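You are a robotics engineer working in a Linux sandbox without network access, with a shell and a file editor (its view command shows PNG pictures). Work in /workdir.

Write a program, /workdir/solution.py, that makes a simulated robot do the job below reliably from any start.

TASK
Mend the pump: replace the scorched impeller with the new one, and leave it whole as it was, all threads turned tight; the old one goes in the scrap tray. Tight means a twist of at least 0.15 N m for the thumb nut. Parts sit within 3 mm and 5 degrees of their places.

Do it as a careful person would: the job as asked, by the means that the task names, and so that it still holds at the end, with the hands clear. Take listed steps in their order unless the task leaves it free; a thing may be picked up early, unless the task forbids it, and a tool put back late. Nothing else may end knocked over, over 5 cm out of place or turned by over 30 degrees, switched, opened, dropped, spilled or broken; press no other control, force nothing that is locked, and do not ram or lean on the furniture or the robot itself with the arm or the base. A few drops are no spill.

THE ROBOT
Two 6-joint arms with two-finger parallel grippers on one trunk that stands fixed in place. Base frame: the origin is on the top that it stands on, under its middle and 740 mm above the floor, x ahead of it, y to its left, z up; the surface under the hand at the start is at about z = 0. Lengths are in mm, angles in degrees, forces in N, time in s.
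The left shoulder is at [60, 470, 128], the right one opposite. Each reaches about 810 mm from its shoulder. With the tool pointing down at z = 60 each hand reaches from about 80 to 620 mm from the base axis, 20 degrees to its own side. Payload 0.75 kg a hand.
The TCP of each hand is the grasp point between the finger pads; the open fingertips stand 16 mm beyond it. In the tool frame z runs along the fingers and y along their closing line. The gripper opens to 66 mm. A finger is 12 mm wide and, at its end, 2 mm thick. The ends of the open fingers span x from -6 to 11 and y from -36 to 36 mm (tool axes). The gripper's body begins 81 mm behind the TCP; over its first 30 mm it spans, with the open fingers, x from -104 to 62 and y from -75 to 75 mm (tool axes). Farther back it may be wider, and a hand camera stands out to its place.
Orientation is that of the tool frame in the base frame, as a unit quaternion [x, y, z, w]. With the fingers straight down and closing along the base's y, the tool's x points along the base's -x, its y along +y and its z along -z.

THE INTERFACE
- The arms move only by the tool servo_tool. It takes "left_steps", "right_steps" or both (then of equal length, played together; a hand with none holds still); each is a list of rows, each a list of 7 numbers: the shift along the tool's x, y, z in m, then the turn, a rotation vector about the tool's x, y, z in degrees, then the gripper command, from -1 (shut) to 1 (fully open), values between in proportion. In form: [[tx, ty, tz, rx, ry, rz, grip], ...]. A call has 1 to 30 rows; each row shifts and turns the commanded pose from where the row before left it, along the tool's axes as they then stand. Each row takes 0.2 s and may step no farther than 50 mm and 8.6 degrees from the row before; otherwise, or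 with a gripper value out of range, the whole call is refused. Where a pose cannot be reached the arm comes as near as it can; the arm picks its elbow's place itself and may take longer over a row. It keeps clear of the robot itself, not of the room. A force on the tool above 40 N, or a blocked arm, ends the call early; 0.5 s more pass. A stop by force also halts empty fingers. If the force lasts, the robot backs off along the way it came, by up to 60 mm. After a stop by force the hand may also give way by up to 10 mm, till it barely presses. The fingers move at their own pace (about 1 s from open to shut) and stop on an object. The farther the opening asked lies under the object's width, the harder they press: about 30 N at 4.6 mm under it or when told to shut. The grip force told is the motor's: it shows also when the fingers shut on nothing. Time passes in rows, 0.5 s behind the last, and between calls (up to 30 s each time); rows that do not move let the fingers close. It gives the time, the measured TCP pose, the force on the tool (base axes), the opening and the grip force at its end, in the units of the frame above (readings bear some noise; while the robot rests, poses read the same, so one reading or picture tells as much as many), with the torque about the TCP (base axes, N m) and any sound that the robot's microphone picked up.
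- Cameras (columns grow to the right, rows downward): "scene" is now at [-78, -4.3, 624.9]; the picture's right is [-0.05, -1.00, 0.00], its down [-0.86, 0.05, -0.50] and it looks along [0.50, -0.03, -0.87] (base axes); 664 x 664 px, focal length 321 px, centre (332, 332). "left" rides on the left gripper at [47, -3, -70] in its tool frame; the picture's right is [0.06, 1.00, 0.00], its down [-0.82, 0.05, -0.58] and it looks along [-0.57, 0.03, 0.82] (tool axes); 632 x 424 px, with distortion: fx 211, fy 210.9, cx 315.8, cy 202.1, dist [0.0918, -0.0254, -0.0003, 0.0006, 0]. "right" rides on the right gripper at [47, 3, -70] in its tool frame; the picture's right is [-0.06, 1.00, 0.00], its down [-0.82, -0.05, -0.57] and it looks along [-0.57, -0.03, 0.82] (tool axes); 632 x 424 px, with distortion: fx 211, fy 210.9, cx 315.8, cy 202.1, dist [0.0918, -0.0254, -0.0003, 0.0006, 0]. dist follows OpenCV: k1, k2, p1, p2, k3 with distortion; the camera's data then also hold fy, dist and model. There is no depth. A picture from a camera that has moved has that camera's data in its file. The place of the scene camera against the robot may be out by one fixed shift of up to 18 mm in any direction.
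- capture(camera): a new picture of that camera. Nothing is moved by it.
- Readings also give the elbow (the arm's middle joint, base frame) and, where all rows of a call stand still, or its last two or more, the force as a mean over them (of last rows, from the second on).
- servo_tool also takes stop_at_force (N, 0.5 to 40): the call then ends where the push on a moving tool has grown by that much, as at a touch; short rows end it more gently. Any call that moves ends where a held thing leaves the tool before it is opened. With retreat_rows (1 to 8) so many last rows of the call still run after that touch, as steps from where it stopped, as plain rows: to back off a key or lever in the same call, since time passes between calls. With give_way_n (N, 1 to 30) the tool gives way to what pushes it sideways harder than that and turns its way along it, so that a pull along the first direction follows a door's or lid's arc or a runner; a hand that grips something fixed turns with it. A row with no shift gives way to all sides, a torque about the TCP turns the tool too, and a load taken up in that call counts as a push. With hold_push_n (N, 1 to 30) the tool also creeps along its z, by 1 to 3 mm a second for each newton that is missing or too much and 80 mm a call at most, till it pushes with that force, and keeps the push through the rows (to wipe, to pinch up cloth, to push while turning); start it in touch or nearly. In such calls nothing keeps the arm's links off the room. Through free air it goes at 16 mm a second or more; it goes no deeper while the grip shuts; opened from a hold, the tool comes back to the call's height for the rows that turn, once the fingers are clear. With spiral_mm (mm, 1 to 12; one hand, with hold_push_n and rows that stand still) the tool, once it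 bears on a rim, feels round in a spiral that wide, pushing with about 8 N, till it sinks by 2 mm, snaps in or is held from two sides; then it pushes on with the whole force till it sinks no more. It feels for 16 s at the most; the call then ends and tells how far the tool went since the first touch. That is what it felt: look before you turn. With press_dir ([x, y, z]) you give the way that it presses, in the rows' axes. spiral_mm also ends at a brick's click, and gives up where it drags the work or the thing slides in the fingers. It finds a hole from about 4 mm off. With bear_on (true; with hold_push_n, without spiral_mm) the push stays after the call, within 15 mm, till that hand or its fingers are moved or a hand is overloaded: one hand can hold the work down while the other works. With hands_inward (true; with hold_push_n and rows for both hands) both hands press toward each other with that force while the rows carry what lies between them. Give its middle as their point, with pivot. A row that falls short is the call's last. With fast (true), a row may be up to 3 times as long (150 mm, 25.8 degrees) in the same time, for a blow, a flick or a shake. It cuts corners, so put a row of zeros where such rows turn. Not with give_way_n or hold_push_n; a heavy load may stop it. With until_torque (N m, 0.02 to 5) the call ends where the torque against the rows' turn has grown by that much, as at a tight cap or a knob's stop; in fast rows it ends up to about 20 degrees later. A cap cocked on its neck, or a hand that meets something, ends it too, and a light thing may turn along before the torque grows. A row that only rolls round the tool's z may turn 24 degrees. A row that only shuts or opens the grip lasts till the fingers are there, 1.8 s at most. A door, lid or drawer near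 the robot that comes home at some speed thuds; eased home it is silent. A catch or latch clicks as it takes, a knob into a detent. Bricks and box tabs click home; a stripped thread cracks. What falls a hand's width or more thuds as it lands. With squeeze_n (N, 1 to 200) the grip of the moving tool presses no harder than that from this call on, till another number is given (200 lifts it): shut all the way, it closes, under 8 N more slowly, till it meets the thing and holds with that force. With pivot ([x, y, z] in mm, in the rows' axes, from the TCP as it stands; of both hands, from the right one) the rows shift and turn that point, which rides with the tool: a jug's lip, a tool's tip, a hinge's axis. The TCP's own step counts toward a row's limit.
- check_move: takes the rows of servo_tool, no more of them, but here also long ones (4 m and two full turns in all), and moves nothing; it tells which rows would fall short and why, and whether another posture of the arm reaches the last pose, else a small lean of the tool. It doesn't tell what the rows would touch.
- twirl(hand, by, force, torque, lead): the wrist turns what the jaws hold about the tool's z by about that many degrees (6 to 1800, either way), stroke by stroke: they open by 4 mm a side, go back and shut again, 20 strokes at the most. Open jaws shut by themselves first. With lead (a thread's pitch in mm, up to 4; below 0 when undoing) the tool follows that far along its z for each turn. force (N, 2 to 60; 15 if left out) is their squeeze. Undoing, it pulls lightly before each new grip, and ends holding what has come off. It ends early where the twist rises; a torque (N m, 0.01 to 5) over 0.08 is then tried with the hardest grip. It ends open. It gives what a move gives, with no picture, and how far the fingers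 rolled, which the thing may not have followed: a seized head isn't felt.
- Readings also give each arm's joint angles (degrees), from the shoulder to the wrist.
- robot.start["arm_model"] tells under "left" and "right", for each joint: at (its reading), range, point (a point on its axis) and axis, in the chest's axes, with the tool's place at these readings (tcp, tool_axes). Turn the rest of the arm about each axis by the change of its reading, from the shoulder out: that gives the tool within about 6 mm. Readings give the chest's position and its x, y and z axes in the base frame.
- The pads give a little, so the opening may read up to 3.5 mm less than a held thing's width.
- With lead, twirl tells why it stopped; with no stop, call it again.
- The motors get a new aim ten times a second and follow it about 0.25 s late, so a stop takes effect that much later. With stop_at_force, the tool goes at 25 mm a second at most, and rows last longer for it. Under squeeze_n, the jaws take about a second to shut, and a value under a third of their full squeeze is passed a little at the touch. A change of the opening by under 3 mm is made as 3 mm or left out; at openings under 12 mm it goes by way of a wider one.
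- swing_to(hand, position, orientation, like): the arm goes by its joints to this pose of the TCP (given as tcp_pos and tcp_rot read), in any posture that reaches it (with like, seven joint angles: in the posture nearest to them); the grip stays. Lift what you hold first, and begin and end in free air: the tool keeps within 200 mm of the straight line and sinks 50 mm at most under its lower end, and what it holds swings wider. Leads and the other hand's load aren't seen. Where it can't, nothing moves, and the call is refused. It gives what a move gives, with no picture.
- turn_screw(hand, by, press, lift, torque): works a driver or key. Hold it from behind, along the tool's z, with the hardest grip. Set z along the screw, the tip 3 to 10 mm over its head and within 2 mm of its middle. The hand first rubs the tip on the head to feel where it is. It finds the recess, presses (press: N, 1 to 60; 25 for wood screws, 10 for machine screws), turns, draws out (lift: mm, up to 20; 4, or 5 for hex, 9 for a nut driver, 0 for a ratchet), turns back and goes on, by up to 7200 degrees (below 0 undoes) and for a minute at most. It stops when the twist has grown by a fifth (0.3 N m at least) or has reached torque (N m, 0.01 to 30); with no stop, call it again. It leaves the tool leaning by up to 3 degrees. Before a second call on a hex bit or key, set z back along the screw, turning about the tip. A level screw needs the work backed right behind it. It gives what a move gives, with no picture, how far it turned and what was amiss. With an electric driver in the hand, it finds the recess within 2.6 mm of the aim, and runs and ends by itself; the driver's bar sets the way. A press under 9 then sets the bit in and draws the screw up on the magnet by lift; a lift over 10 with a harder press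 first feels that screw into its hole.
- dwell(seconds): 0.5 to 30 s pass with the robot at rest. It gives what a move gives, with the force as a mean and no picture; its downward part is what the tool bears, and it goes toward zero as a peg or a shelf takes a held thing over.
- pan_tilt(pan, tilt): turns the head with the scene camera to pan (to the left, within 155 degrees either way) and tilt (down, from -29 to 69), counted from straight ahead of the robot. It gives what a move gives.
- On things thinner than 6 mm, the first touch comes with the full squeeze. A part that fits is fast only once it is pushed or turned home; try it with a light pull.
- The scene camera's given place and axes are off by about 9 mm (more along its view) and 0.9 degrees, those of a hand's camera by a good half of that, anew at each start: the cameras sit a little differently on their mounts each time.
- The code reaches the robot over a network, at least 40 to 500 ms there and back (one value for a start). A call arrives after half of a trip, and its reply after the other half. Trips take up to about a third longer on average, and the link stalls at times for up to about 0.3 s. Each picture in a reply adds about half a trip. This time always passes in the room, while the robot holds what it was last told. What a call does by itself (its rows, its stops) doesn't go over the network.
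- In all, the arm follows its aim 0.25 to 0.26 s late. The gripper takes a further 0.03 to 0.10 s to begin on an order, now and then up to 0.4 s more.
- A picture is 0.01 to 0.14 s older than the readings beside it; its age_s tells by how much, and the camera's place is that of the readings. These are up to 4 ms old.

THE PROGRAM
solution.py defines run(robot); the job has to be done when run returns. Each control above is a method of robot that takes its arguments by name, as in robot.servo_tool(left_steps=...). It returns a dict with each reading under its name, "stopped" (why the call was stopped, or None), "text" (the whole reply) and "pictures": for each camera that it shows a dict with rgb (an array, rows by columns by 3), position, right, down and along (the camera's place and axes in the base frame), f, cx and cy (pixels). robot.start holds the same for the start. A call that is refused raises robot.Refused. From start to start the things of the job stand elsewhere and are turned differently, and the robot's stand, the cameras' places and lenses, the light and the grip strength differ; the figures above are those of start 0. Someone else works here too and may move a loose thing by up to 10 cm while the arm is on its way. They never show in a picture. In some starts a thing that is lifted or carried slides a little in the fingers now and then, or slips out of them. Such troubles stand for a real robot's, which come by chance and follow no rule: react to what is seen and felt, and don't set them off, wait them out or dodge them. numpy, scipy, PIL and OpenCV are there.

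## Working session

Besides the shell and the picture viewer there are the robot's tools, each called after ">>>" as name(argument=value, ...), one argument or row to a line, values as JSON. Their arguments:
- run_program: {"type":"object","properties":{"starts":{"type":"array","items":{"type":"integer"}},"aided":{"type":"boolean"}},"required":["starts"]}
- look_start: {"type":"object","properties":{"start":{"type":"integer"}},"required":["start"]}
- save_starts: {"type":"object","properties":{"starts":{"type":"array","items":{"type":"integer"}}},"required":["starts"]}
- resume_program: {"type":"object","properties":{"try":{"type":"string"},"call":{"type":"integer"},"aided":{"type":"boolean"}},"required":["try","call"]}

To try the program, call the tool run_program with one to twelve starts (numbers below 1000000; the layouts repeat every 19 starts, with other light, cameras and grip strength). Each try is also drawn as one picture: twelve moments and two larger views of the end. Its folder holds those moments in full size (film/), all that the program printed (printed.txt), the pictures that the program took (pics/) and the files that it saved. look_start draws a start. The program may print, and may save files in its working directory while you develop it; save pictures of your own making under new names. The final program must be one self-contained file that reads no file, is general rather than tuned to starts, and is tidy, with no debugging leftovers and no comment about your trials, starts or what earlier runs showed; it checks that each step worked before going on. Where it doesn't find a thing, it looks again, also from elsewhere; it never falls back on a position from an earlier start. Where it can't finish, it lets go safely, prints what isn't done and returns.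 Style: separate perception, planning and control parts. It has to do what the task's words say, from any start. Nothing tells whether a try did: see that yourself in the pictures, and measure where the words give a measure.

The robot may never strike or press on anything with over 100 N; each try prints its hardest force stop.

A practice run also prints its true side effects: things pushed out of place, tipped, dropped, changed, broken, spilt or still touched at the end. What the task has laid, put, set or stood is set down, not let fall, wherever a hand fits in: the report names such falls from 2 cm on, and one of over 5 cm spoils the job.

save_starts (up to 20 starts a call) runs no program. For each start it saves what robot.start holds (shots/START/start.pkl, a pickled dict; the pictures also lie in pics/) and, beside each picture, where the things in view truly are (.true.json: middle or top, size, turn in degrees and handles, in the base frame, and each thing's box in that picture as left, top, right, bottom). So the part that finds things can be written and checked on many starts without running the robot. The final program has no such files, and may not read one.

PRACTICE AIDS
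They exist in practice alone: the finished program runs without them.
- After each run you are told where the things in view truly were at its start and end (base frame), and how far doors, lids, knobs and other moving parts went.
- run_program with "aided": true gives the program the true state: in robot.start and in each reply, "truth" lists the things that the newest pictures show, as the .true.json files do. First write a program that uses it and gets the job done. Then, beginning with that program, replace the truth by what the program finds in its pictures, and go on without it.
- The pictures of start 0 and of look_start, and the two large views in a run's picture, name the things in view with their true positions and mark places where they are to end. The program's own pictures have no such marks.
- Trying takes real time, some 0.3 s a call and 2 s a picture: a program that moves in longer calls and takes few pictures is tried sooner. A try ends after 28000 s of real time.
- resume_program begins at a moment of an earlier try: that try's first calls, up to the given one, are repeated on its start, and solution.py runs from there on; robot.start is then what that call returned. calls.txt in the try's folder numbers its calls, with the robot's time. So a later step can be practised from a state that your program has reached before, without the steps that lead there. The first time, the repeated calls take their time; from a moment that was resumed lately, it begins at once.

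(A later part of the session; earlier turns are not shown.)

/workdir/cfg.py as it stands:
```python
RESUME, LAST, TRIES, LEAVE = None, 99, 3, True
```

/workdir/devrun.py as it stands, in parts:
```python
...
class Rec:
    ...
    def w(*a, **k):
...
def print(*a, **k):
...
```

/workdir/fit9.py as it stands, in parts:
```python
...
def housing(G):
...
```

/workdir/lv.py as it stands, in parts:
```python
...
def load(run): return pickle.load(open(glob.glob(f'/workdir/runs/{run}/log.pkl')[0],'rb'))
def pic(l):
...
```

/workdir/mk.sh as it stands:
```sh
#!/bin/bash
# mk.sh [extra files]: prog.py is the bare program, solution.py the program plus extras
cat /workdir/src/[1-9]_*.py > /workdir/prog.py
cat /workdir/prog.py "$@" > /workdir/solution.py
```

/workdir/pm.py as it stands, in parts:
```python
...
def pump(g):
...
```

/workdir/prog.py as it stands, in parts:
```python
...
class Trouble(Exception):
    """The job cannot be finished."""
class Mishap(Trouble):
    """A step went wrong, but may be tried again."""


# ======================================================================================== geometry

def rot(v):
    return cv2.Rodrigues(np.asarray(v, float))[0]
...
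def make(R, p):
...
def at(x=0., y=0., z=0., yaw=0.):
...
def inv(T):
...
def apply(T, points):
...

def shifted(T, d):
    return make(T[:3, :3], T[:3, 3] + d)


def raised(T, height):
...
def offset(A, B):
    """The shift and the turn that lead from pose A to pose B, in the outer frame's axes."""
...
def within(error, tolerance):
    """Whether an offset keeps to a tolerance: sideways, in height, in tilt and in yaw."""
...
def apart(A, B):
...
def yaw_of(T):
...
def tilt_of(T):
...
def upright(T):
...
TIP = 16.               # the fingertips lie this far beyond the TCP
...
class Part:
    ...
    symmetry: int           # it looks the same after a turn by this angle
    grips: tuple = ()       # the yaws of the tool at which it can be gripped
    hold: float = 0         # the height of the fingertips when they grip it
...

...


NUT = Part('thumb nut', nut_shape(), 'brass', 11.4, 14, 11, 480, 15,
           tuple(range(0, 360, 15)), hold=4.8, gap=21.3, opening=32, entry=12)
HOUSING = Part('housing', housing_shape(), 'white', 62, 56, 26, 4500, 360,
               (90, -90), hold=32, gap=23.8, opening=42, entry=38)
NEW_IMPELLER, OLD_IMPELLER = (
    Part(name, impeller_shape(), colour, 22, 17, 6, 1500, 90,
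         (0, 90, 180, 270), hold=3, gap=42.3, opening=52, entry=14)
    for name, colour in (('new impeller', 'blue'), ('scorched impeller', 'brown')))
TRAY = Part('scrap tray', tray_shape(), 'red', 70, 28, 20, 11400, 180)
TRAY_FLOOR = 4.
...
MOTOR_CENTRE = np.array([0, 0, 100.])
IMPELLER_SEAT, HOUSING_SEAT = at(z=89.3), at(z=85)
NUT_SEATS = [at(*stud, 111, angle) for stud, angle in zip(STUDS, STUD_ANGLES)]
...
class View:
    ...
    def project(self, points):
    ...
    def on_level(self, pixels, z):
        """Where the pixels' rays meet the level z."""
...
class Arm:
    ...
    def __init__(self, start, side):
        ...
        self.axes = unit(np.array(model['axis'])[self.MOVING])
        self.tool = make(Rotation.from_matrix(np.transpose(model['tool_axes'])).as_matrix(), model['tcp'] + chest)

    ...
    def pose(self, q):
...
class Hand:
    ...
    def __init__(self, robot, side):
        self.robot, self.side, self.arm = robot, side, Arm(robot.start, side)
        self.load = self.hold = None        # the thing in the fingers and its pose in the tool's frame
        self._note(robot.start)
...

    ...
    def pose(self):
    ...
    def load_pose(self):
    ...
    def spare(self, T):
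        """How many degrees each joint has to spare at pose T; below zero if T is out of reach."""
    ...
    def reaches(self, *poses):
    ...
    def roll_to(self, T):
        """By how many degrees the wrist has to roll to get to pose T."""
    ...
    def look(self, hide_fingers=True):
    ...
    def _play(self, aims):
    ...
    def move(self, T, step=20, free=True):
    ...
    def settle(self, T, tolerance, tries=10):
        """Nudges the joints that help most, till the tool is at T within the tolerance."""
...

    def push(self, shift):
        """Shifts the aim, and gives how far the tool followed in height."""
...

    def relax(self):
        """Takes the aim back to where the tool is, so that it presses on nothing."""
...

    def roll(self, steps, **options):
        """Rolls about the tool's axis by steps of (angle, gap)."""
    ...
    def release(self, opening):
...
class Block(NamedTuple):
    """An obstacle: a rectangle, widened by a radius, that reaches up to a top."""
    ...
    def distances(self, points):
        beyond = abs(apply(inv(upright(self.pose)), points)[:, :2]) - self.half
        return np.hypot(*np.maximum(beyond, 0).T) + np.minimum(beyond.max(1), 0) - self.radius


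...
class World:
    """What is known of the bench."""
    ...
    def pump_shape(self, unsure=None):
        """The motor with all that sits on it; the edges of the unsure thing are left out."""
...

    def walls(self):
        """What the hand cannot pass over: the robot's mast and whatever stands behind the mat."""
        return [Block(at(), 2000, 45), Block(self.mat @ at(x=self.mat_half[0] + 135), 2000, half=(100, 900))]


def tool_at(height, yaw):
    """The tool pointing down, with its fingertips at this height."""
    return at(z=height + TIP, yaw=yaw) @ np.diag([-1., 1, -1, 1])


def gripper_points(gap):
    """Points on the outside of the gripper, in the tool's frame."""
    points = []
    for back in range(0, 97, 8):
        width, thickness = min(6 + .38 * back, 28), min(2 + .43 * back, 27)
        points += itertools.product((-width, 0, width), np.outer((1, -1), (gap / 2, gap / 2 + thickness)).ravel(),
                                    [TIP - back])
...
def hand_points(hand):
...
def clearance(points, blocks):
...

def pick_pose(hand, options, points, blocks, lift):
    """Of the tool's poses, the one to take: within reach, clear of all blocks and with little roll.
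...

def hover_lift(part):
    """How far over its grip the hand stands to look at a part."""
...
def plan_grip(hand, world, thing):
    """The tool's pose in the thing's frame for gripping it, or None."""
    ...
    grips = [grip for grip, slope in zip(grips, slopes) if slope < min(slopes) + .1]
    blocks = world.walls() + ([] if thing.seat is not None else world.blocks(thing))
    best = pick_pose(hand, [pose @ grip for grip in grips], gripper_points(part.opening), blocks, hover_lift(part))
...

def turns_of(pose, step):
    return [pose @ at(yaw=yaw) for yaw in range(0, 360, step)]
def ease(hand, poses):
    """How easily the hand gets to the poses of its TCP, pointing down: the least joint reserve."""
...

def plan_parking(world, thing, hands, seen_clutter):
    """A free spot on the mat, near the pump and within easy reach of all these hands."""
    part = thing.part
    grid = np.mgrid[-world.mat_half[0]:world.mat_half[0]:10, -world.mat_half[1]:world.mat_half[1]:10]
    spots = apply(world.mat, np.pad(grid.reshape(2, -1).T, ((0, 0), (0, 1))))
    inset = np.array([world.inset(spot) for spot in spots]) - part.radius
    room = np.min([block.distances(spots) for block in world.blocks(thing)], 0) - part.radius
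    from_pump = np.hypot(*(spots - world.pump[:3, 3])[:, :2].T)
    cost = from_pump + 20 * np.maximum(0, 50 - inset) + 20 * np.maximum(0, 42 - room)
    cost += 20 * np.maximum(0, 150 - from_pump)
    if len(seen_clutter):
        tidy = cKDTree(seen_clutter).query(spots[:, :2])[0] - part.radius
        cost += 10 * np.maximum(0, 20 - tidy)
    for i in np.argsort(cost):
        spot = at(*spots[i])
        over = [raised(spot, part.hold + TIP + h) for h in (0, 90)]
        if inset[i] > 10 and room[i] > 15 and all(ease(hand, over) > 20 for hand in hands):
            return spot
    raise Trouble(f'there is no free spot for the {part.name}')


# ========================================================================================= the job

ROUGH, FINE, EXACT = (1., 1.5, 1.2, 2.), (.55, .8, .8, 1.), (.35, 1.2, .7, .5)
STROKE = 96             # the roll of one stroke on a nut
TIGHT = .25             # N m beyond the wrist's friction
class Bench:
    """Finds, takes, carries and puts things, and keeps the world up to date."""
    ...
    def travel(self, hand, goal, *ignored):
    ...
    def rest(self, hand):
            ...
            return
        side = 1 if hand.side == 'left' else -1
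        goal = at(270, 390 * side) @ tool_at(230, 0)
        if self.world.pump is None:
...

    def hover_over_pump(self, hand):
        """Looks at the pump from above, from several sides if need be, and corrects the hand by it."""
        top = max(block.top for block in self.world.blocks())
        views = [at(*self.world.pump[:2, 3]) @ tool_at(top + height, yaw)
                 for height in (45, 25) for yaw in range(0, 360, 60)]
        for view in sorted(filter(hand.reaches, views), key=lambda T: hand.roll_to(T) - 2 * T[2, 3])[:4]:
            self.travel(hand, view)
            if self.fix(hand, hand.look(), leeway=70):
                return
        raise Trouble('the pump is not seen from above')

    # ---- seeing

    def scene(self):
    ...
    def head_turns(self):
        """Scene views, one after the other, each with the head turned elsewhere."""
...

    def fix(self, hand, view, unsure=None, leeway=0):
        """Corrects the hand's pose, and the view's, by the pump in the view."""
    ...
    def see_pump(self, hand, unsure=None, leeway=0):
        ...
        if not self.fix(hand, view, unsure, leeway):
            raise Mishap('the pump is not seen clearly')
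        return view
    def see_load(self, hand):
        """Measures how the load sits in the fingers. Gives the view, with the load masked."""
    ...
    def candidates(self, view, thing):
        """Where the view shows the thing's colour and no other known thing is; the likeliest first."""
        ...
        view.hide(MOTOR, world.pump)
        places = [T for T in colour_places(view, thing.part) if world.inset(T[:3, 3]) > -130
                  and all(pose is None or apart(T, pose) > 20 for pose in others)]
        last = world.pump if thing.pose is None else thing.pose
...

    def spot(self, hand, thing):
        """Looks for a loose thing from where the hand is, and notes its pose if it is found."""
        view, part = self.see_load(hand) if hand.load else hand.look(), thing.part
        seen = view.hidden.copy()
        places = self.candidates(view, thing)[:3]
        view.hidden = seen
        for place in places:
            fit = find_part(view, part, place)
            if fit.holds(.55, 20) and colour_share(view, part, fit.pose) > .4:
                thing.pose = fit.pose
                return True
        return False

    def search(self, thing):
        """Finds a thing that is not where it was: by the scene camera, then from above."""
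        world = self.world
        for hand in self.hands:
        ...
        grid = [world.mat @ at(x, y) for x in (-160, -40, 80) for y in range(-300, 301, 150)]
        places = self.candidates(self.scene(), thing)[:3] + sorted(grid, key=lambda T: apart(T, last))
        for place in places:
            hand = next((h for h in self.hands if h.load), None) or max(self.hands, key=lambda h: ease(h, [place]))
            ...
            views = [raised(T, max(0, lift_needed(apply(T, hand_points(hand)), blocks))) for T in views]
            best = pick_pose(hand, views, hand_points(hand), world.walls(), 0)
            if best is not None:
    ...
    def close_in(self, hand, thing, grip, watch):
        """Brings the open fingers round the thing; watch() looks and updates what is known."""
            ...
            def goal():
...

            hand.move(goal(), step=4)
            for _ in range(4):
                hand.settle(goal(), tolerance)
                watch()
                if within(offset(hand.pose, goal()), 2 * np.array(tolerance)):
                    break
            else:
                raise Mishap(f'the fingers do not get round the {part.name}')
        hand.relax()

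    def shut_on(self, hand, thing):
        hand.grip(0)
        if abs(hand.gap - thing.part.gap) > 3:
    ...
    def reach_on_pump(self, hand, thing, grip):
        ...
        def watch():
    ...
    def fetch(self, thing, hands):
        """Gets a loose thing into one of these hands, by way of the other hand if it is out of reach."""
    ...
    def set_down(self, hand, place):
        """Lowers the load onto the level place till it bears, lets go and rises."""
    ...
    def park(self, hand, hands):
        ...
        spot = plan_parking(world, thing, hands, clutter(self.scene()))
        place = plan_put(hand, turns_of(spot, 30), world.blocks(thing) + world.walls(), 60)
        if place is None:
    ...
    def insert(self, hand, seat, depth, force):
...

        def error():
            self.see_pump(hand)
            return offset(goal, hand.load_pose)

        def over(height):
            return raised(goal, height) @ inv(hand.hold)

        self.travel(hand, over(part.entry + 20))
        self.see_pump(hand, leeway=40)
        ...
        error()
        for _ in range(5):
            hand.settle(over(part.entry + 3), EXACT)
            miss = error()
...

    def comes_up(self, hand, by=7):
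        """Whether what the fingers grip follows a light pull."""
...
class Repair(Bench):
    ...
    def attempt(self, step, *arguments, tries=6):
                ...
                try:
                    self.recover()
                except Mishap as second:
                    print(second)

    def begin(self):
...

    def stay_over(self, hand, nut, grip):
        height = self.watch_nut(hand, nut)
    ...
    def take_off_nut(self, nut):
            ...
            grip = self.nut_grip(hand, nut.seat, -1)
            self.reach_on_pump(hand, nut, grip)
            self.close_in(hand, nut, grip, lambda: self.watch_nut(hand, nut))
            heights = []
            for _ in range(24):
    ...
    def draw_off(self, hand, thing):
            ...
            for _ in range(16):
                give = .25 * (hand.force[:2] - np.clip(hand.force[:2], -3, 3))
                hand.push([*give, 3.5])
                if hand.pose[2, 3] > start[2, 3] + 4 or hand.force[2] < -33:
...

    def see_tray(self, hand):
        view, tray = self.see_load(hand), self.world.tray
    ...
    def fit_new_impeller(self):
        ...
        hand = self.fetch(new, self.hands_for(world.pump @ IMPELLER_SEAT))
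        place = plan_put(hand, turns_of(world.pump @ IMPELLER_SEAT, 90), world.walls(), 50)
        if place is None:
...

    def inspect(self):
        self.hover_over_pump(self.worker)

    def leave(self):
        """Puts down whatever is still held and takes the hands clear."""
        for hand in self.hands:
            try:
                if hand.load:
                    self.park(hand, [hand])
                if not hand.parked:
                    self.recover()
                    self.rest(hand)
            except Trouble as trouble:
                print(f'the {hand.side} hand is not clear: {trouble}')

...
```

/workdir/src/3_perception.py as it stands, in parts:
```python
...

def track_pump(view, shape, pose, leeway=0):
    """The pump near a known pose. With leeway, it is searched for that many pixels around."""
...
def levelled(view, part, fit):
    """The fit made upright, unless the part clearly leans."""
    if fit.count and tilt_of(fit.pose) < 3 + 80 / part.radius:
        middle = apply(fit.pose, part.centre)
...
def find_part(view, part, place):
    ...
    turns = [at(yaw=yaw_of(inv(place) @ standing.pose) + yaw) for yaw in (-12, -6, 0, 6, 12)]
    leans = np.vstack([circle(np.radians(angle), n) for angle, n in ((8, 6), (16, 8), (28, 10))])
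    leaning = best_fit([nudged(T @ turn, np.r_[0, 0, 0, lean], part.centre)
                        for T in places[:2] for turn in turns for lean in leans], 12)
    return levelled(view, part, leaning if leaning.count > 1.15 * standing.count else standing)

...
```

View /workdir/v/a.png

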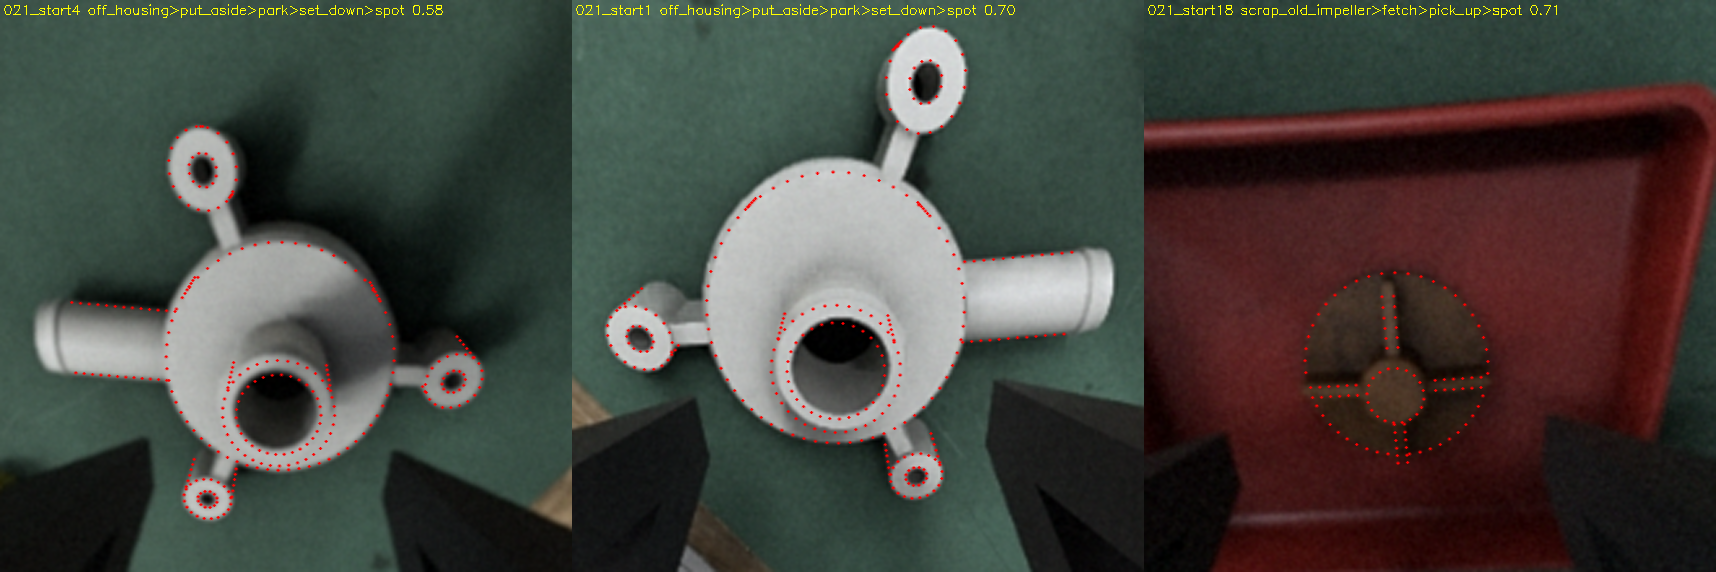

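```bash
cd /workdir; cat > ed.py <<'E'
def sub(path, old, new):
    path='/workdir/src/'+path
    s=open(path).read()
    assert s.count(old)==1, (path, old, s.count(old))
    open(path,'w').write(s.replace(old,new))
def block(path, first, after, new):
    path='/workdir/src/'+path
    s=open(path).read()
    assert s.count(first)==1, (path, first, s.count(first))
    a=s.index(first); b=s.index(after,a+1) if after else len(s)
    open(path,'w').write(s[:a]+new+s[b:])
E
python - <<'E'
from ed import *
M,P,C,PL,J='2_models.py','3_perception.py','4_control.py','5_planning.py','6_job.py'
sub(M,"    grips: tuple = ()  ","    plumb: float            # a measured lean below this angle is put down to noise\n    grips: tuple = ()  ")
sub(M,"480, 15,\n","480, 15, 11,\n")
sub(M,"4500, 360,\n","4500, 360, 0,\n")
sub(M,"1500, 90,\n         (0, 90, 180, 270), hold=3,","1500, 90, 5,\n         (0, 90, 180, 270), hold=1.5,")
sub(M,"11400, 180)","11400, 180, 20)")
sub(P,"tilt_of(fit.pose) < 3 + 80 / part.radius:","tilt_of(fit.pose) < part.plumb:")
sub(P,"for angle, n in ((8, 6), (16, 8), (28, 10))","for angle, n in ((3, 4), (8, 6), (16, 8), (28, 10))")
sub(P,"    return levelled(view, part, leaning if leaning.count > 1.15 * standing.count else standing)",
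"    if leaning.count and leaning.count > standing.count * (1 + tilt_of(leaning.pose) / 100):\n        return levelled(view, part, leaning)\n    return levelled(view, part, standing)")

block(C,"    def push(self, shift):","    def relax(self):",'''    def push(self, shift, turn=(0, 0, 0)):
        """Shifts the aim and turns it about the load's foot. Gives how far the tool followed in height."""
        before, R = self.pose[2, 3], rot(np.radians(turn))
        lever = self.pose[:3, 3] - self.load_pose[:3, 3] if self.load else np.zeros(3)
        self._play([make(R @ self.aim[:3, :3], self.aim[:3, 3] + shift + R @ lever - lever)])
        return abs(self.pose[2, 3] - before)

''')

block(PL,"    def walls(self):","def tool_at",'''    def walls(self):
        """What the hand must keep off: the robot's mast and the leaflet that leans back behind the mat."""
        return [Block(at(), 2000, 45),
                *(Block(self.mat @ at(x=self.mat_half[0] + 114 + .7 * low), top, half=(100, 900))
                  for low, top in ((0, 60), (60, 120), (120, 2000)))]

    def within_bounds(self, point):
        """Whether a loose thing may lie here: on the mat or near it, but not behind it."""
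        return self.inset(point) > -130 and apply(inv(self.mat), point)[0] < self.mat_half[0] + 10

    def in_tray(self, thing):
        return thing.pose is not None and self.tray.pose is not None and bool(
            np.all(abs(apply(inv(self.tray.pose), thing.pose[:3, 3])[:2]) < (42, 30)))


''')
block(PL,"def pick_pose(","def hover_lift",'''def pick_pose(hand, world, options, points, blocks, lift):
    """Of the tool's poses, the one to take: within reach, clear of all blocks and with little roll.

    It has to be within reach when raised by lift, too. Gives its index, or None.
    """
    def cost(T):
        room = min(clearance(apply(raised(T, h), points), blocks + walls) for h in (0, lift))
        return 30 * max(0, 18 - room) + hand.roll_to(T) / 3 + 3 * max(0, 25 - hand.spare(T)[5])

    walls = world.walls()
    usable = [i for i, T in enumerate(options)
              if hand.reaches(T, raised(T, lift)) and clearance(apply(T, points), walls) > 0]
    return min(usable, key=lambda i: cost(options[i]), default=None)


''')
block(PL,"    blocks = world.walls() + ([] if","def turns_of",'''    blocks = [] if thing.seat is not None else world.blocks(thing)
    best = pick_pose(hand, world, [pose @ grip for grip in grips], gripper_points(part.opening), blocks,
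                     hover_lift(part))
    return None if best is None else grips[best]


def plan_put(hand, world, places, blocks):
    """Of the places for the hand's load, the one to take, or None."""
    part = hand.load.part
    best = pick_pose(hand, world, [T @ inv(hand.hold) for T in places], gripper_points(part.opening), blocks, 60)
    return None if best is None else places[best]


''')
block(PL,"def plan_parking(",None,'''def plan_parking(world, thing, hands, seen_clutter):
    """A free spot on the mat, near the pump and within easy reach of all these hands."""
    part, blocks = thing.part, world.blocks(thing)
    if part is NUT and world.housing.seat is not None:
        blocks.append(Block(plan_parking(world, world.housing, hands, seen_clutter), 0, HOUSING.radius))
    grid = np.mgrid[-world.mat_half[0]:world.mat_half[0]:10, -world.mat_half[1]:world.mat_half[1]:10]
    spots = apply(world.mat, np.pad(grid.reshape(2, -1).T, ((0, 0), (0, 1))))
    inset = np.array([world.inset(spot) for spot in spots]) - part.radius
    room = np.min([block.distances(spots) for block in blocks], 0) - part.radius
    tidy = cKDTree(np.vstack([seen_clutter, world.pump[:2, 3]])).query(spots[:, :2])[0] - part.radius
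    from_pump = np.hypot(*(spots - world.pump[:3, 3])[:, :2].T)
    cost = from_pump + 5000 * (tidy < 8)
    for value, wanted in ((inset, 40), (room, 42), (tidy, 20), (from_pump, 150)):
        cost += 20 * np.maximum(0, wanted - value)
    for i in np.argsort(cost):
        spot = at(*spots[i])
        over = [raised(spot, part.hold + TIP + h) for h in (0, 90)]
        if inset[i] > 10 and room[i] > 15 and all(ease(hand, over) > 20 for hand in hands):
            return spot
    raise Trouble(f'there is no free spot for the {part.name}')

''')
E
./mk.sh devrun.py cfg.py; python t10.py | tr '|' '\n' | grep -v '^ *$' | cut -c1-90 | awk '($6<0.72 && $3!="thumb" && $3!="new") || ($3=="thumb" && $7<0.72) || $(NF-3)>1'
cat > t13.py <<'E'
from prog import *
import pickle,json,glob,time
np.set_printoptions(precision=0,suppress=True,linewidth=170)
class R: pass
for s in range(19):
    st=pickle.load(open(f'shots/{s}/start.pkl','rb'));v=View(st['pictures']['scene']);r=R();r.start=st
    tr={t['name']:t for t in json.load(open(glob.glob(f'shots/{s}/pics/*scene.true.json')[0]))['things']}
    b=Bench(r);w=b.world;w.mat,w.mat_half=find_mat(v)
    f=find_pump(v,w.pump_shape(),lambda p:w.inset(p)>0);w.pump=at(279.3,tr['pump motor']['centre'][1],0)
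    v.pose=shifted(v.pose,w.pump[:3,3]-f.pose[:3,3]);w.mat,w.mat_half=find_mat(v)
    for t in (w.tray,w.new): t.pose=b.candidates(v,t)[0]
    v.hidden[:]=0;cl=clutter(v)
    hand=max(b.hands,key=lambda h:ease(h,[raised(w.pump@seat,70) for seat in NUT_SEATS]));o=[]
    for t in (*w.nuts,w.housing):
        p=plan_parking(w,t,[hand],cl);t.seat=None;t.pose=p;o.append(p[:2,3]-[0,w.pump[1,3]])
    w.old.seat=None
    print(s,hand.side,w.pump[1,3],*o,'relay',plan_parking(w,w.new,b.hands,cl)[:2,3]-[0,w.pump[1,3]],[[plan_grip(h,w,t) is not None for h in b.hands] for t in (w.housing,w.new)])
E
python t13.py
```

```text
 start1 68 housing 3 9 0.91 [ 424.1 -338.4   10.3] -30 2 col 0.86 1.0
start1 69 housing 3 9 0.89 [ 425.7 -337.5   10.5] -29 2 col 0.86 0.9 
start18 81 scorche 2 0 0.68 [ 283.8 -197.5   14.5] 89 0 col 0.87 0.7 
 start18 82 scorche 2 0 0.71 [ 283.8 -197.3   15.2] 179 0 col 0.86 0.7
 start2 68 housing 1 8 0.89 [296.5  30.2  17.9] -1 9 col 0.88 2.0
 start4 42 thumb n 2 1 0.69 [408.4  91.   12.9] 87 0 col 0.86 0.6
 start4 68 housing 2 9 0.72 [393.1 258.8   9.7] 29 2 col 0.68 2.1
start4 69 housing 2 9 0.75 [394.3 257.4  10.6] 29 2 col 0.75 2.2 Traceback (most recent call last):
  File "/workdir/t13.py", line 17, in <module>
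    print(s,hand.side,w.pump[1,3],*o,'relay',plan_parking(w,w.new,b.hands,cl)[:2,3]-[0,w.pump[1,3]],[[plan_grip(h,w,t) is not None for h in b.hands] for t in (w.housing,w.new)])
                                             ~~~~~~~~~~~~^^^^^^^^^^^^^^^^^^^^
  File "/workdir/prog.py", line 1099, in plan_parking
    raise Trouble(f'there is no free spot for the {part.name}')
prog.Trouble: there is no free spot for the new impeller
```

```bash
cd /workdir; python - <<'E'
from ed import *
PL='5_planning.py'
block(PL,"    for i in np.argsort(cost):","    raise Trouble(f'there is no free",'''    free = [at(*spots[i]) for i in np.argsort(cost) if inset[i] > 5 and room[i] > 15 and tidy[i] > 4]
    for reserve in (20, 10):
        for spot in free:
            if all(ease(hand, [raised(spot, part.hold + TIP + h) for h in (0, 70)]) > reserve for hand in hands):
                return spot
''')
sub(PL,"    cost = from_pump + 5000 * (tidy < 8)\n    for value, wanted in ((inset, 40), (room, 42), (tidy, 20), (from_pump, 150)):\n        cost += 20 * np.maximum(0, wanted - value)\n",
"    wishes = (inset, 40), (room, 42), (tidy, 25), (from_pump, 150)\n    cost = from_pump + 20 * sum(np.maximum(0, wanted - value) for value, wanted in wishes)\n")
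E
./mk.sh devrun.py cfg.py; sed -i "s/^    print(s,hand.side/    t0=time.time()\n    try: rl=plan_parking(w,w.new,b.hands,cl)[:2,3]-[0,w.pump[1,3]]\n    except Trouble: rl=None\n    print(s,hand.side/; s/'relay',plan_parking(w,w.new,b.hands,cl)\[:2,3\]-\[0,w.pump\[1,3\]\]/'relay',rl,round(time.time()-t0,1)/" t13.py; python t13.py
```

```text
0 left 20.0 [425.  56.] [293. 256.] [353. 286.] [374. 166.] relay None 17.6 [[True, False], [True, False]]
1 right -80.0 [431.  35.] [ 396. -226.] [ 427. -285.] [ 414. -105.] relay [230. 142.] 8.8 [[False, True], [True, False]]
2 right -130.0 [427.  25.] [396.  94.] [326. 143.] [ 419. -126.] relay [245. 182.] 5.9 [[False, True], [True, True]]
3 right -130.0 [351. 132.] [421.  52.] [251. 182.] [ 421. -128.] relay [311. 162.] 9.0 [[False, True], [True, True]]
4 left 20.0 [422.  61.] [253. 182.] [283. 252.] [373. 171.] relay None 17.9 [[True, False], [True, True]]
5 left 20.0 [430.  59.] [260. 209.] [291. 269.] [370. 169.] relay None 18.8 [[True, False], [True, False]]
6 right -130.0 [317. 145.] [387. 105.] [427.  34.] [ 416. -126.] relay [247. 126.] 9.1 [[False, True], [True, True]]
7 left 20.0 [431.  60.] [251. 190.] [281. 250.] [371. 170.] relay None 20.7 [[True, False], [True, False]]
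8 left 20.0 [424.  62.] [244. 181.] [273. 252.] [364. 172.] relay [ 215. -109.] 20.3 [[True, False], [True, True]]
9 left 20.0 [426.  69.] [247. 190.] [277. 250.] [367. 169.] relay [ 215. -110.] 20.2 [[True, False], [True, True]]
10 right -30.0 [ 397. -233.] [ 427. -293.] [ 446. -213.] [ 416. -113.] relay [226. 117.] 22.1 [[False, True], [True, False]]
11 left 20.0 [443.  52.] [265. 194.] [295. 254.] [385. 163.] relay None 17.4 [[True, False], [True, False]]
12 left 20.0 [415.  64.] [255. 224.] [304. 274.] [365. 174.] relay [ 216. -107.] 20.7 [[True, False], [True, False]]
13 left 20.0 [425.  56.] [324. 276.] [235. 146.] [375. 166.] relay None 19.1 [[True, False], [True, False]]
14 left 20.0 [437.  56.] [247. 187.] [277. 247.] [377. 166.] relay None 21.2 [[True, False], [True, True]]
15 right -30.0 [ 394. -230.] [ 425. -290.] [ 454. -219.] [ 423. -110.] relay [241. 109.] 26.2 [[False, True], [True, False]]
16 right -80.0 [422.  41.] [ 408. -230.] [ 439. -289.] [ 425. -109.] relay [230. 146.] 9.0 [[False, True], [True, True]]
17 left 20.0 [352. 132.] [412.  73.] [442. 133.] [391. 242.] relay None 16.5 [[True, False], [True, False]]
18 left 20.0 [443.  56.] [251. 183.] [280. 243.] [381. 165.] relay None 18.0 [[True, False], [True, False]]
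```

```bash
cd /workdir; python - <<'E'
from ed import *
C,PL,J='4_control.py','5_planning.py','6_job.py'
sub(C,"        self.tool = make(Rotation","        self.span = np.linalg.norm(np.diff(self.points[[1, 2, 4]], axis=0), axis=1).sum()\n        self.tool = make(Rotation")
sub(PL,"    inset = np.array([world.inset(spot) for spot in spots]) - part.radius\n",
"    for hand in hands:\n        spots = spots[np.hypot(*(spots - hand.arm.points[0])[:, :2].T) < hand.arm.span]\n    inset = np.array([world.inset(spot) for spot in spots]) - part.radius\n")
sub(PL,"inset[i] > 5 and room[i] > 15 and tidy[i] > 4","inset[i] > 0 and room[i] > 10 and tidy[i] > 4")

block(J,"    def hover_over_pump(self, hand):","    # ---- seeing",'''    def hover_over_pump(self, hand):
        """Looks at the pump from above, or from as near as the hand gets, and corrects the hand by it."""
        top = max(block.top for block in self.world.blocks())
        views = [at(*self.world.pump[:2, 3]) @ at(y=hand.outward * aside) @ tool_at(top + height, yaw)
                 for aside in (0, 60, 120, 180) for height in (45, 25) for yaw in (0, 180, 30, -30)]
        for view in itertools.islice(filter(hand.reaches, views), 0, 8, 2):
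            self.travel(hand, view)
            if self.fix(hand, hand.look(), leeway=70):
                return
        raise PumpLost('the pump is not seen from above')

''')
sub(J,"        side = 1 if hand.side == 'left' else -1\n        goal = at(270, 390 * side) @ tool_at(230, 0)","        goal = at(270, 390 * hand.outward) @ tool_at(230, 0)")
sub(C,"        self.load = self.hold = None ","        self.outward = 1 if side == 'left' else -1\n        self.load = self.hold = None ")
sub('1_geometry.py','''may be tried again."""
''','''may be tried again."""


class PumpLost(Mishap):
    """The pump is not seen where it stood."""
''')
sub(J,"raise Mishap('the pump is not seen clearly')","raise PumpLost('the pump is not seen clearly')")
sub(J,"    def fix(self, hand, view, unsure=None, leeway=0):",'''    def relocate_pump(self):
        """Looks for the pump all around its last place."""
        world = self.world
        for hand in self.hands:
            self.rest(hand)
        for view in self.head_turns():
            fit = find_pump_near(view, world.pump_shape(), world.pump)
            if fit.holds(.5, 40):
                pump = at(*fit.pose[:2, 3], 0, yaw_of(fit.pose))
                if not within(offset(pump, world.pump), (15, 1, 1, 6)):
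                    world.pump = pump
                return
        raise Trouble('the pump is not found')

    def fix(self, hand, view, unsure=None, leeway=0):''')
sub('3_perception.py',"def track_pump(",'''def find_pump_near(view, shape, pose):
    """The pump, whole or not, in a picture from afar, up to two hands' widths from a pose."""
    turns = [pose @ at(x, y, 0, yaw) for x in (-60, 60) for y in (-60, 60) for yaw in range(-48, 49, 8)]
    return best_of(fit_edges([(view, shape)], T, MOTOR_CENTRE, (10, 10, 1, 10), (3, 2, 1.5))
                   for T in slide(view, shape, [pose, *turns], MOTOR_CENTRE, 40, keep=10))


def track_pump(''')
sub(J,"if world.inset(T[:3, 3]) > -130\n","if world.within_bounds(T[:3, 3])\n")
block(J,"    def spot(self, hand, thing):","    def search(self, thing):",'''    def spot(self, hand, thing):
        """Looks for a loose thing from where the hand is, and notes its pose if it is found."""
        view, part = self.see_load(hand) if hand.load else hand.look(), thing.part
        seen = view.hidden.copy()
        places = self.candidates(view, thing)[:3]
        view.hidden = seen
        if thing.pose is not None and all(apart(place, thing.pose) > 15 for place in places):
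            places.append(upright(thing.pose))
        for place in places:
            fit = find_part(view, part, place)
            if fit.holds(.55, 20) and colour_share(view, part, fit.pose) > .4:
                thing.pose = fit.pose
                return True
        return False

''')
sub(J,"pick_pose(hand, views, hand_points(hand), world.walls(), 0)","pick_pose(hand, world, views, hand_points(hand), [], 0)")
block(J,"            hand.move(goal(), step=4)\n","    def shut_on",'''            hand.move(goal(), step=4)
            for _ in range(5):
                hand.settle(goal(), tolerance)
                if not back:
                    hand.relax()
                watch()
                if within(offset(hand.pose, goal()), 2 * np.array(tolerance)):
                    break
            else:
                raise Mishap(f'the fingers do not get round the {part.name}')

''')
sub(J,"plan_put(hand, turns_of(spot, 30), world.blocks(thing) + world.walls(), 60)","plan_put(hand, world, turns_of(spot, 30), world.blocks(thing))")
sub(J,"plan_put(hand, turns_of(world.pump @ IMPELLER_SEAT, 90), world.walls(), 50)","plan_put(hand, world, turns_of(world.pump @ IMPELLER_SEAT, 90), [])")
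block(J,"        self.travel(hand, over(part.entry + 20))","    def comes_up",'''        self.travel(hand, over(part.entry + 22))
        self.see_pump(hand, leeway=40)
        hand.settle(over(part.entry + 20), FINE, tries=5)
        self.see_pump(hand)
        hand.move(over(part.entry + 9), step=2)
        for _ in range(50):
            self.see_pump(hand)
            miss = offset(goal, hand.load_pose)
            home = miss[2] < depth
            if 'snap' in hand.heard or home and hand.force[2] > force:
                return 'snap' in hand.heard
            if not home and hand.force[2] > 11:
                break
            astray = -1 < miss[2] - part.entry < 4 and np.hypot(*miss[:2]) > .8
            give = .25 * beyond(hand.force[:2], 5)
            hand.push([*(give - .5 * miss[:2]), -1 if astray else -3], -.3 * beyond(miss[3:], .5))
        raise Mishap(f'the {part.name} sticks {miss[2]:.1f} mm over its seat')

''')
sub(J,'''        def error():
            self.see_pump(hand)
            return offset(goal, hand.load_pose)

''','')
sub(J,"give = .25 * (hand.force[:2] - np.clip(hand.force[:2], -3, 3))\n                hand.push([*give, 3.5])","hand.push([*(.25 * beyond(hand.force[:2], 4)), 3.5])")
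sub('1_geometry.py',"def shifted(T, d):",'''def beyond(values, limit):
    """By how much each value exceeds the limit, either way."""
    return values - np.clip(values, -limit, limit)


def shifted(T, d):''')
sub(PL,"        beyond = abs(apply(inv(upright(self.pose)), points)[:, :2]) - self.half\n        return np.hypot(*np.maximum(beyond, 0).T) + np.minimum(beyond.max(1), 0) - self.radius",
"        out = abs(apply(inv(upright(self.pose)), points)[:, :2]) - self.half\n        return np.hypot(*np.maximum(out, 0).T) + np.minimum(out.max(1), 0) - self.radius")
sub(J,"ROUGH, FINE, EXACT = (1., 1.5, 1.2, 2.), (.55, .8, .8, 1.), (.35, 1.2, .7, .5)","ROUGH, FINE = (1., 1.5, 1.2, 2.), (.55, .8, .8, 1.)")
sub(J,'''                    self.recover()
                except Mishap as second:''','''                    self.recover()
                    if isinstance(mishap, PumpLost):
                        self.relocate_pump()
                except Mishap as second:''')
block(J,"        for _ in range(5):\n            hand = self.fetch(old,","    def see_tray",'''        elif old.pose is not None:
            self.search(old)
        for _ in range(5):
            if world.in_tray(old):
                return
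            hand = self.fetch(old, self.hands_for(tray.pose))
            floor = raised(upright(tray.pose), TRAY_FLOOR)
            place = plan_put(hand, world, turns_of(floor, 90), world.blocks(old, tray))
            if place is None:
                raise Trouble('the tray is out of reach')
            self.travel(hand, raised(place, 45) @ inv(hand.hold))
            if not self.see_tray(hand):
                self.search(tray)
            elif apart(tray.pose, place) < 20:
                self.set_down(hand, shifted(place, tray.pose[:3, 3] + [0, 0, TRAY_FLOOR] - place[:3, 3]))
        raise Mishap('the scorched impeller is not in the tray')

''')
sub(J,"        places = self.candidates(self.scene(), thing)[:3] + sorted(grid, key=lambda T: apart(T, last))\n",
"        places = self.candidates(self.scene(), thing)[:3] + sorted([last, *grid], key=lambda T: apart(T, last))\n")
block(J,"    def inspect(self):","    def leave(self):",'''    def inspect(self):
        """Tries every nut once more, and sees to it that the scorched impeller still lies in the tray."""
        hand = self.worker
        for nut, seat in zip(self.world.nuts, NUT_SEATS):
            self.reach_nut(hand, nut, self.nut_grip(hand, seat, 1))
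            self.shut_on(hand, nut)
            tight = self.tighten(hand, TIGHT + .03)
            hand.release(NUT.opening)
            hand.move(raised(hand.pose, hover_lift(NUT)), step=5)
            if not tight:
                self.fit_nut(nut, seat)
        self.scrap_old_impeller()

''')
sub(J,'''            self.reach_on_pump(hand, nut, grip)
            self.close_in(hand, nut, grip, lambda: self.watch_nut(hand, nut))
            heights = []''','''            self.reach_nut(hand, nut, grip)
            heights = []''')
sub(J,'''            self.reach_on_pump(hand, nut, grip)
            self.close_in(hand, nut, grip, lambda: self.watch_nut(hand, nut))
        friction''','''            self.reach_nut(hand, nut, grip)
        friction''')
sub(J,"    def stay_over(self",'''    def reach_nut(self, hand, nut, grip):
        self.reach_on_pump(hand, nut, grip)
        self.close_in(hand, nut, grip, lambda: self.watch_nut(hand, nut))

    def stay_over(self''')
E
./mk.sh devrun.py cfg.py; python t13.py | cut -c1-130 | head -12
cat > t14.py <<'E'
from prog import *
import lv,time
np.set_printoptions(precision=1,suppress=True,linewidth=170)
rng=np.random.default_rng(0)
for run in ('021_start0','021_start1','021_start2','021_start4','021_start18'):
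    for i,l in enumerate(lv.load(run)):
        if l['cam']=='scene' and ('search' in l['where'] or i==0):
            w=World();y=[t for t in l['truth'] if 'board' in t['name']][0]['centre'][1]
            if i:
                for t in (*w.nuts,w.housing,w.old): t.seat=None
            v=View(lv.pic(l));t=time.time()
            f=find_pump_near(v,w.pump_shape(),at(270+rng.uniform(-70,70),y+rng.uniform(-70,70),0,rng.uniform(-30,30)))
            print(run,i,round(f.share,2),f.count,f.pose[:3,3]-[279,y,0],round(yaw_of(f.pose),1),round(time.time()-t,1))
E
python t14.py
```

```text
0 left 20.0 [425.  56.] [293. 256.] [353. 286.] [374. 166.] relay [ 226. -105.] 0.7 [[True, False], [True, False]]
1 right -80.0 [431.  35.] [ 396. -226.] [ 427. -285.] [ 414. -105.] relay [230. 142.] 0.8 [[False, True], [True, False]]
2 right -130.0 [427.  25.] [396.  94.] [326. 143.] [ 419. -126.] relay [245. 182.] 0.6 [[False, True], [True, True]]
3 right -130.0 [351. 132.] [421.  52.] [251. 182.] [ 421. -128.] relay [311. 162.] 1.0 [[False, True], [True, True]]
4 left 20.0 [422.  61.] [253. 182.] [283. 252.] [373. 171.] relay None 0.4 [[True, False], [True, True]]
5 left 20.0 [430.  59.] [260. 209.] [291. 269.] [370. 169.] relay None 0.6 [[True, False], [True, False]]
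6 right -130.0 [317. 145.] [387. 105.] [427.  34.] [ 416. -126.] relay [247. 126.] 1.0 [[False, True], [True, True]]
7 left 20.0 [431.  60.] [251. 190.] [281. 250.] [371. 170.] relay None 0.7 [[True, False], [True, False]]
8 left 20.0 [424.  62.] [244. 181.] [273. 252.] [364. 172.] relay [ 215. -109.] 0.7 [[True, False], [True, True]]
9 left 20.0 [426.  69.] [247. 190.] [277. 250.] [367. 169.] relay [ 215. -110.] 0.7 [[True, False], [True, True]]
10 right -30.0 [ 397. -233.] [ 427. -293.] [ 446. -213.] [ 416. -113.] relay [226. 117.] 1.1 [[False, True], [True, False]]
11 left 20.0 [443.  52.] [265. 194.] [295. 254.] [385. 163.] relay [ 222. -106.] 0.8 [[True, False], [True, False]]
021_start0 0 0.78 407 [-28.2  -4.9   6.2] 0.5 1.2
021_start1 0 0.72 376 [ -9.3 -11.6 -17. ] 0.9 1.1
021_start1 77 0.7 208 [ -9.8 -14.  -14.9] 0.8 0.4
021_start1 85 0.72 214 [-18.  -12.9  -5.2] 1.7 0.4
021_start1 93 0.72 215 [-17.9 -13.   -5.3] 1.6 0.4
021_start1 96 0.72 213 [ -9.6 -13.9 -15.1] 0.8 0.4
021_start2 0 0.79 403 [ -6.9 -13.4  -3.2] 0.8 1.1Traceback (most recent call last):
  File "/workdir/t14.py", line 8, in <module>
    w=World();y=[t for t in l['truth'] if 'board' in t['name']][0]['centre'][1]
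                ~~~~~~~~~~~~~~~~~~~~~~~~~~~~~~~~~~~~~~~~~~~~~~~^^^
IndexError: list index out of range
```

```bash
cd /workdir; python - <<'E'
from ed import *
J='6_job.py'
sub(J,"                pump = at(*fit.pose[:2, 3], 0, yaw_of(fit.pose))\n","                top = view.on_level(view.project(apply(fit.pose, MOTOR_CENTRE)), MOTOR_CENTRE[2])[0]\n                pump = at(*top[:2], 0, yaw_of(fit.pose))\n")
E
sed -i 's/after=lambda r, b, h, d: say(.  push., np.array(d), hs(h))/after=lambda r, b, h, d, t=(0, 0, 0): say("  push", np.array(d), np.array(t), hs(h))/' devrun.py
echo "RESUME, LAST, TRIES, LEAVE = None, 99, 6, True" > cfg.py; ./mk.sh devrun.py cfg.py; python -m pyflakes prog.py 2>/dev/null; python -c "import prog"
```

```text
(no output)
```

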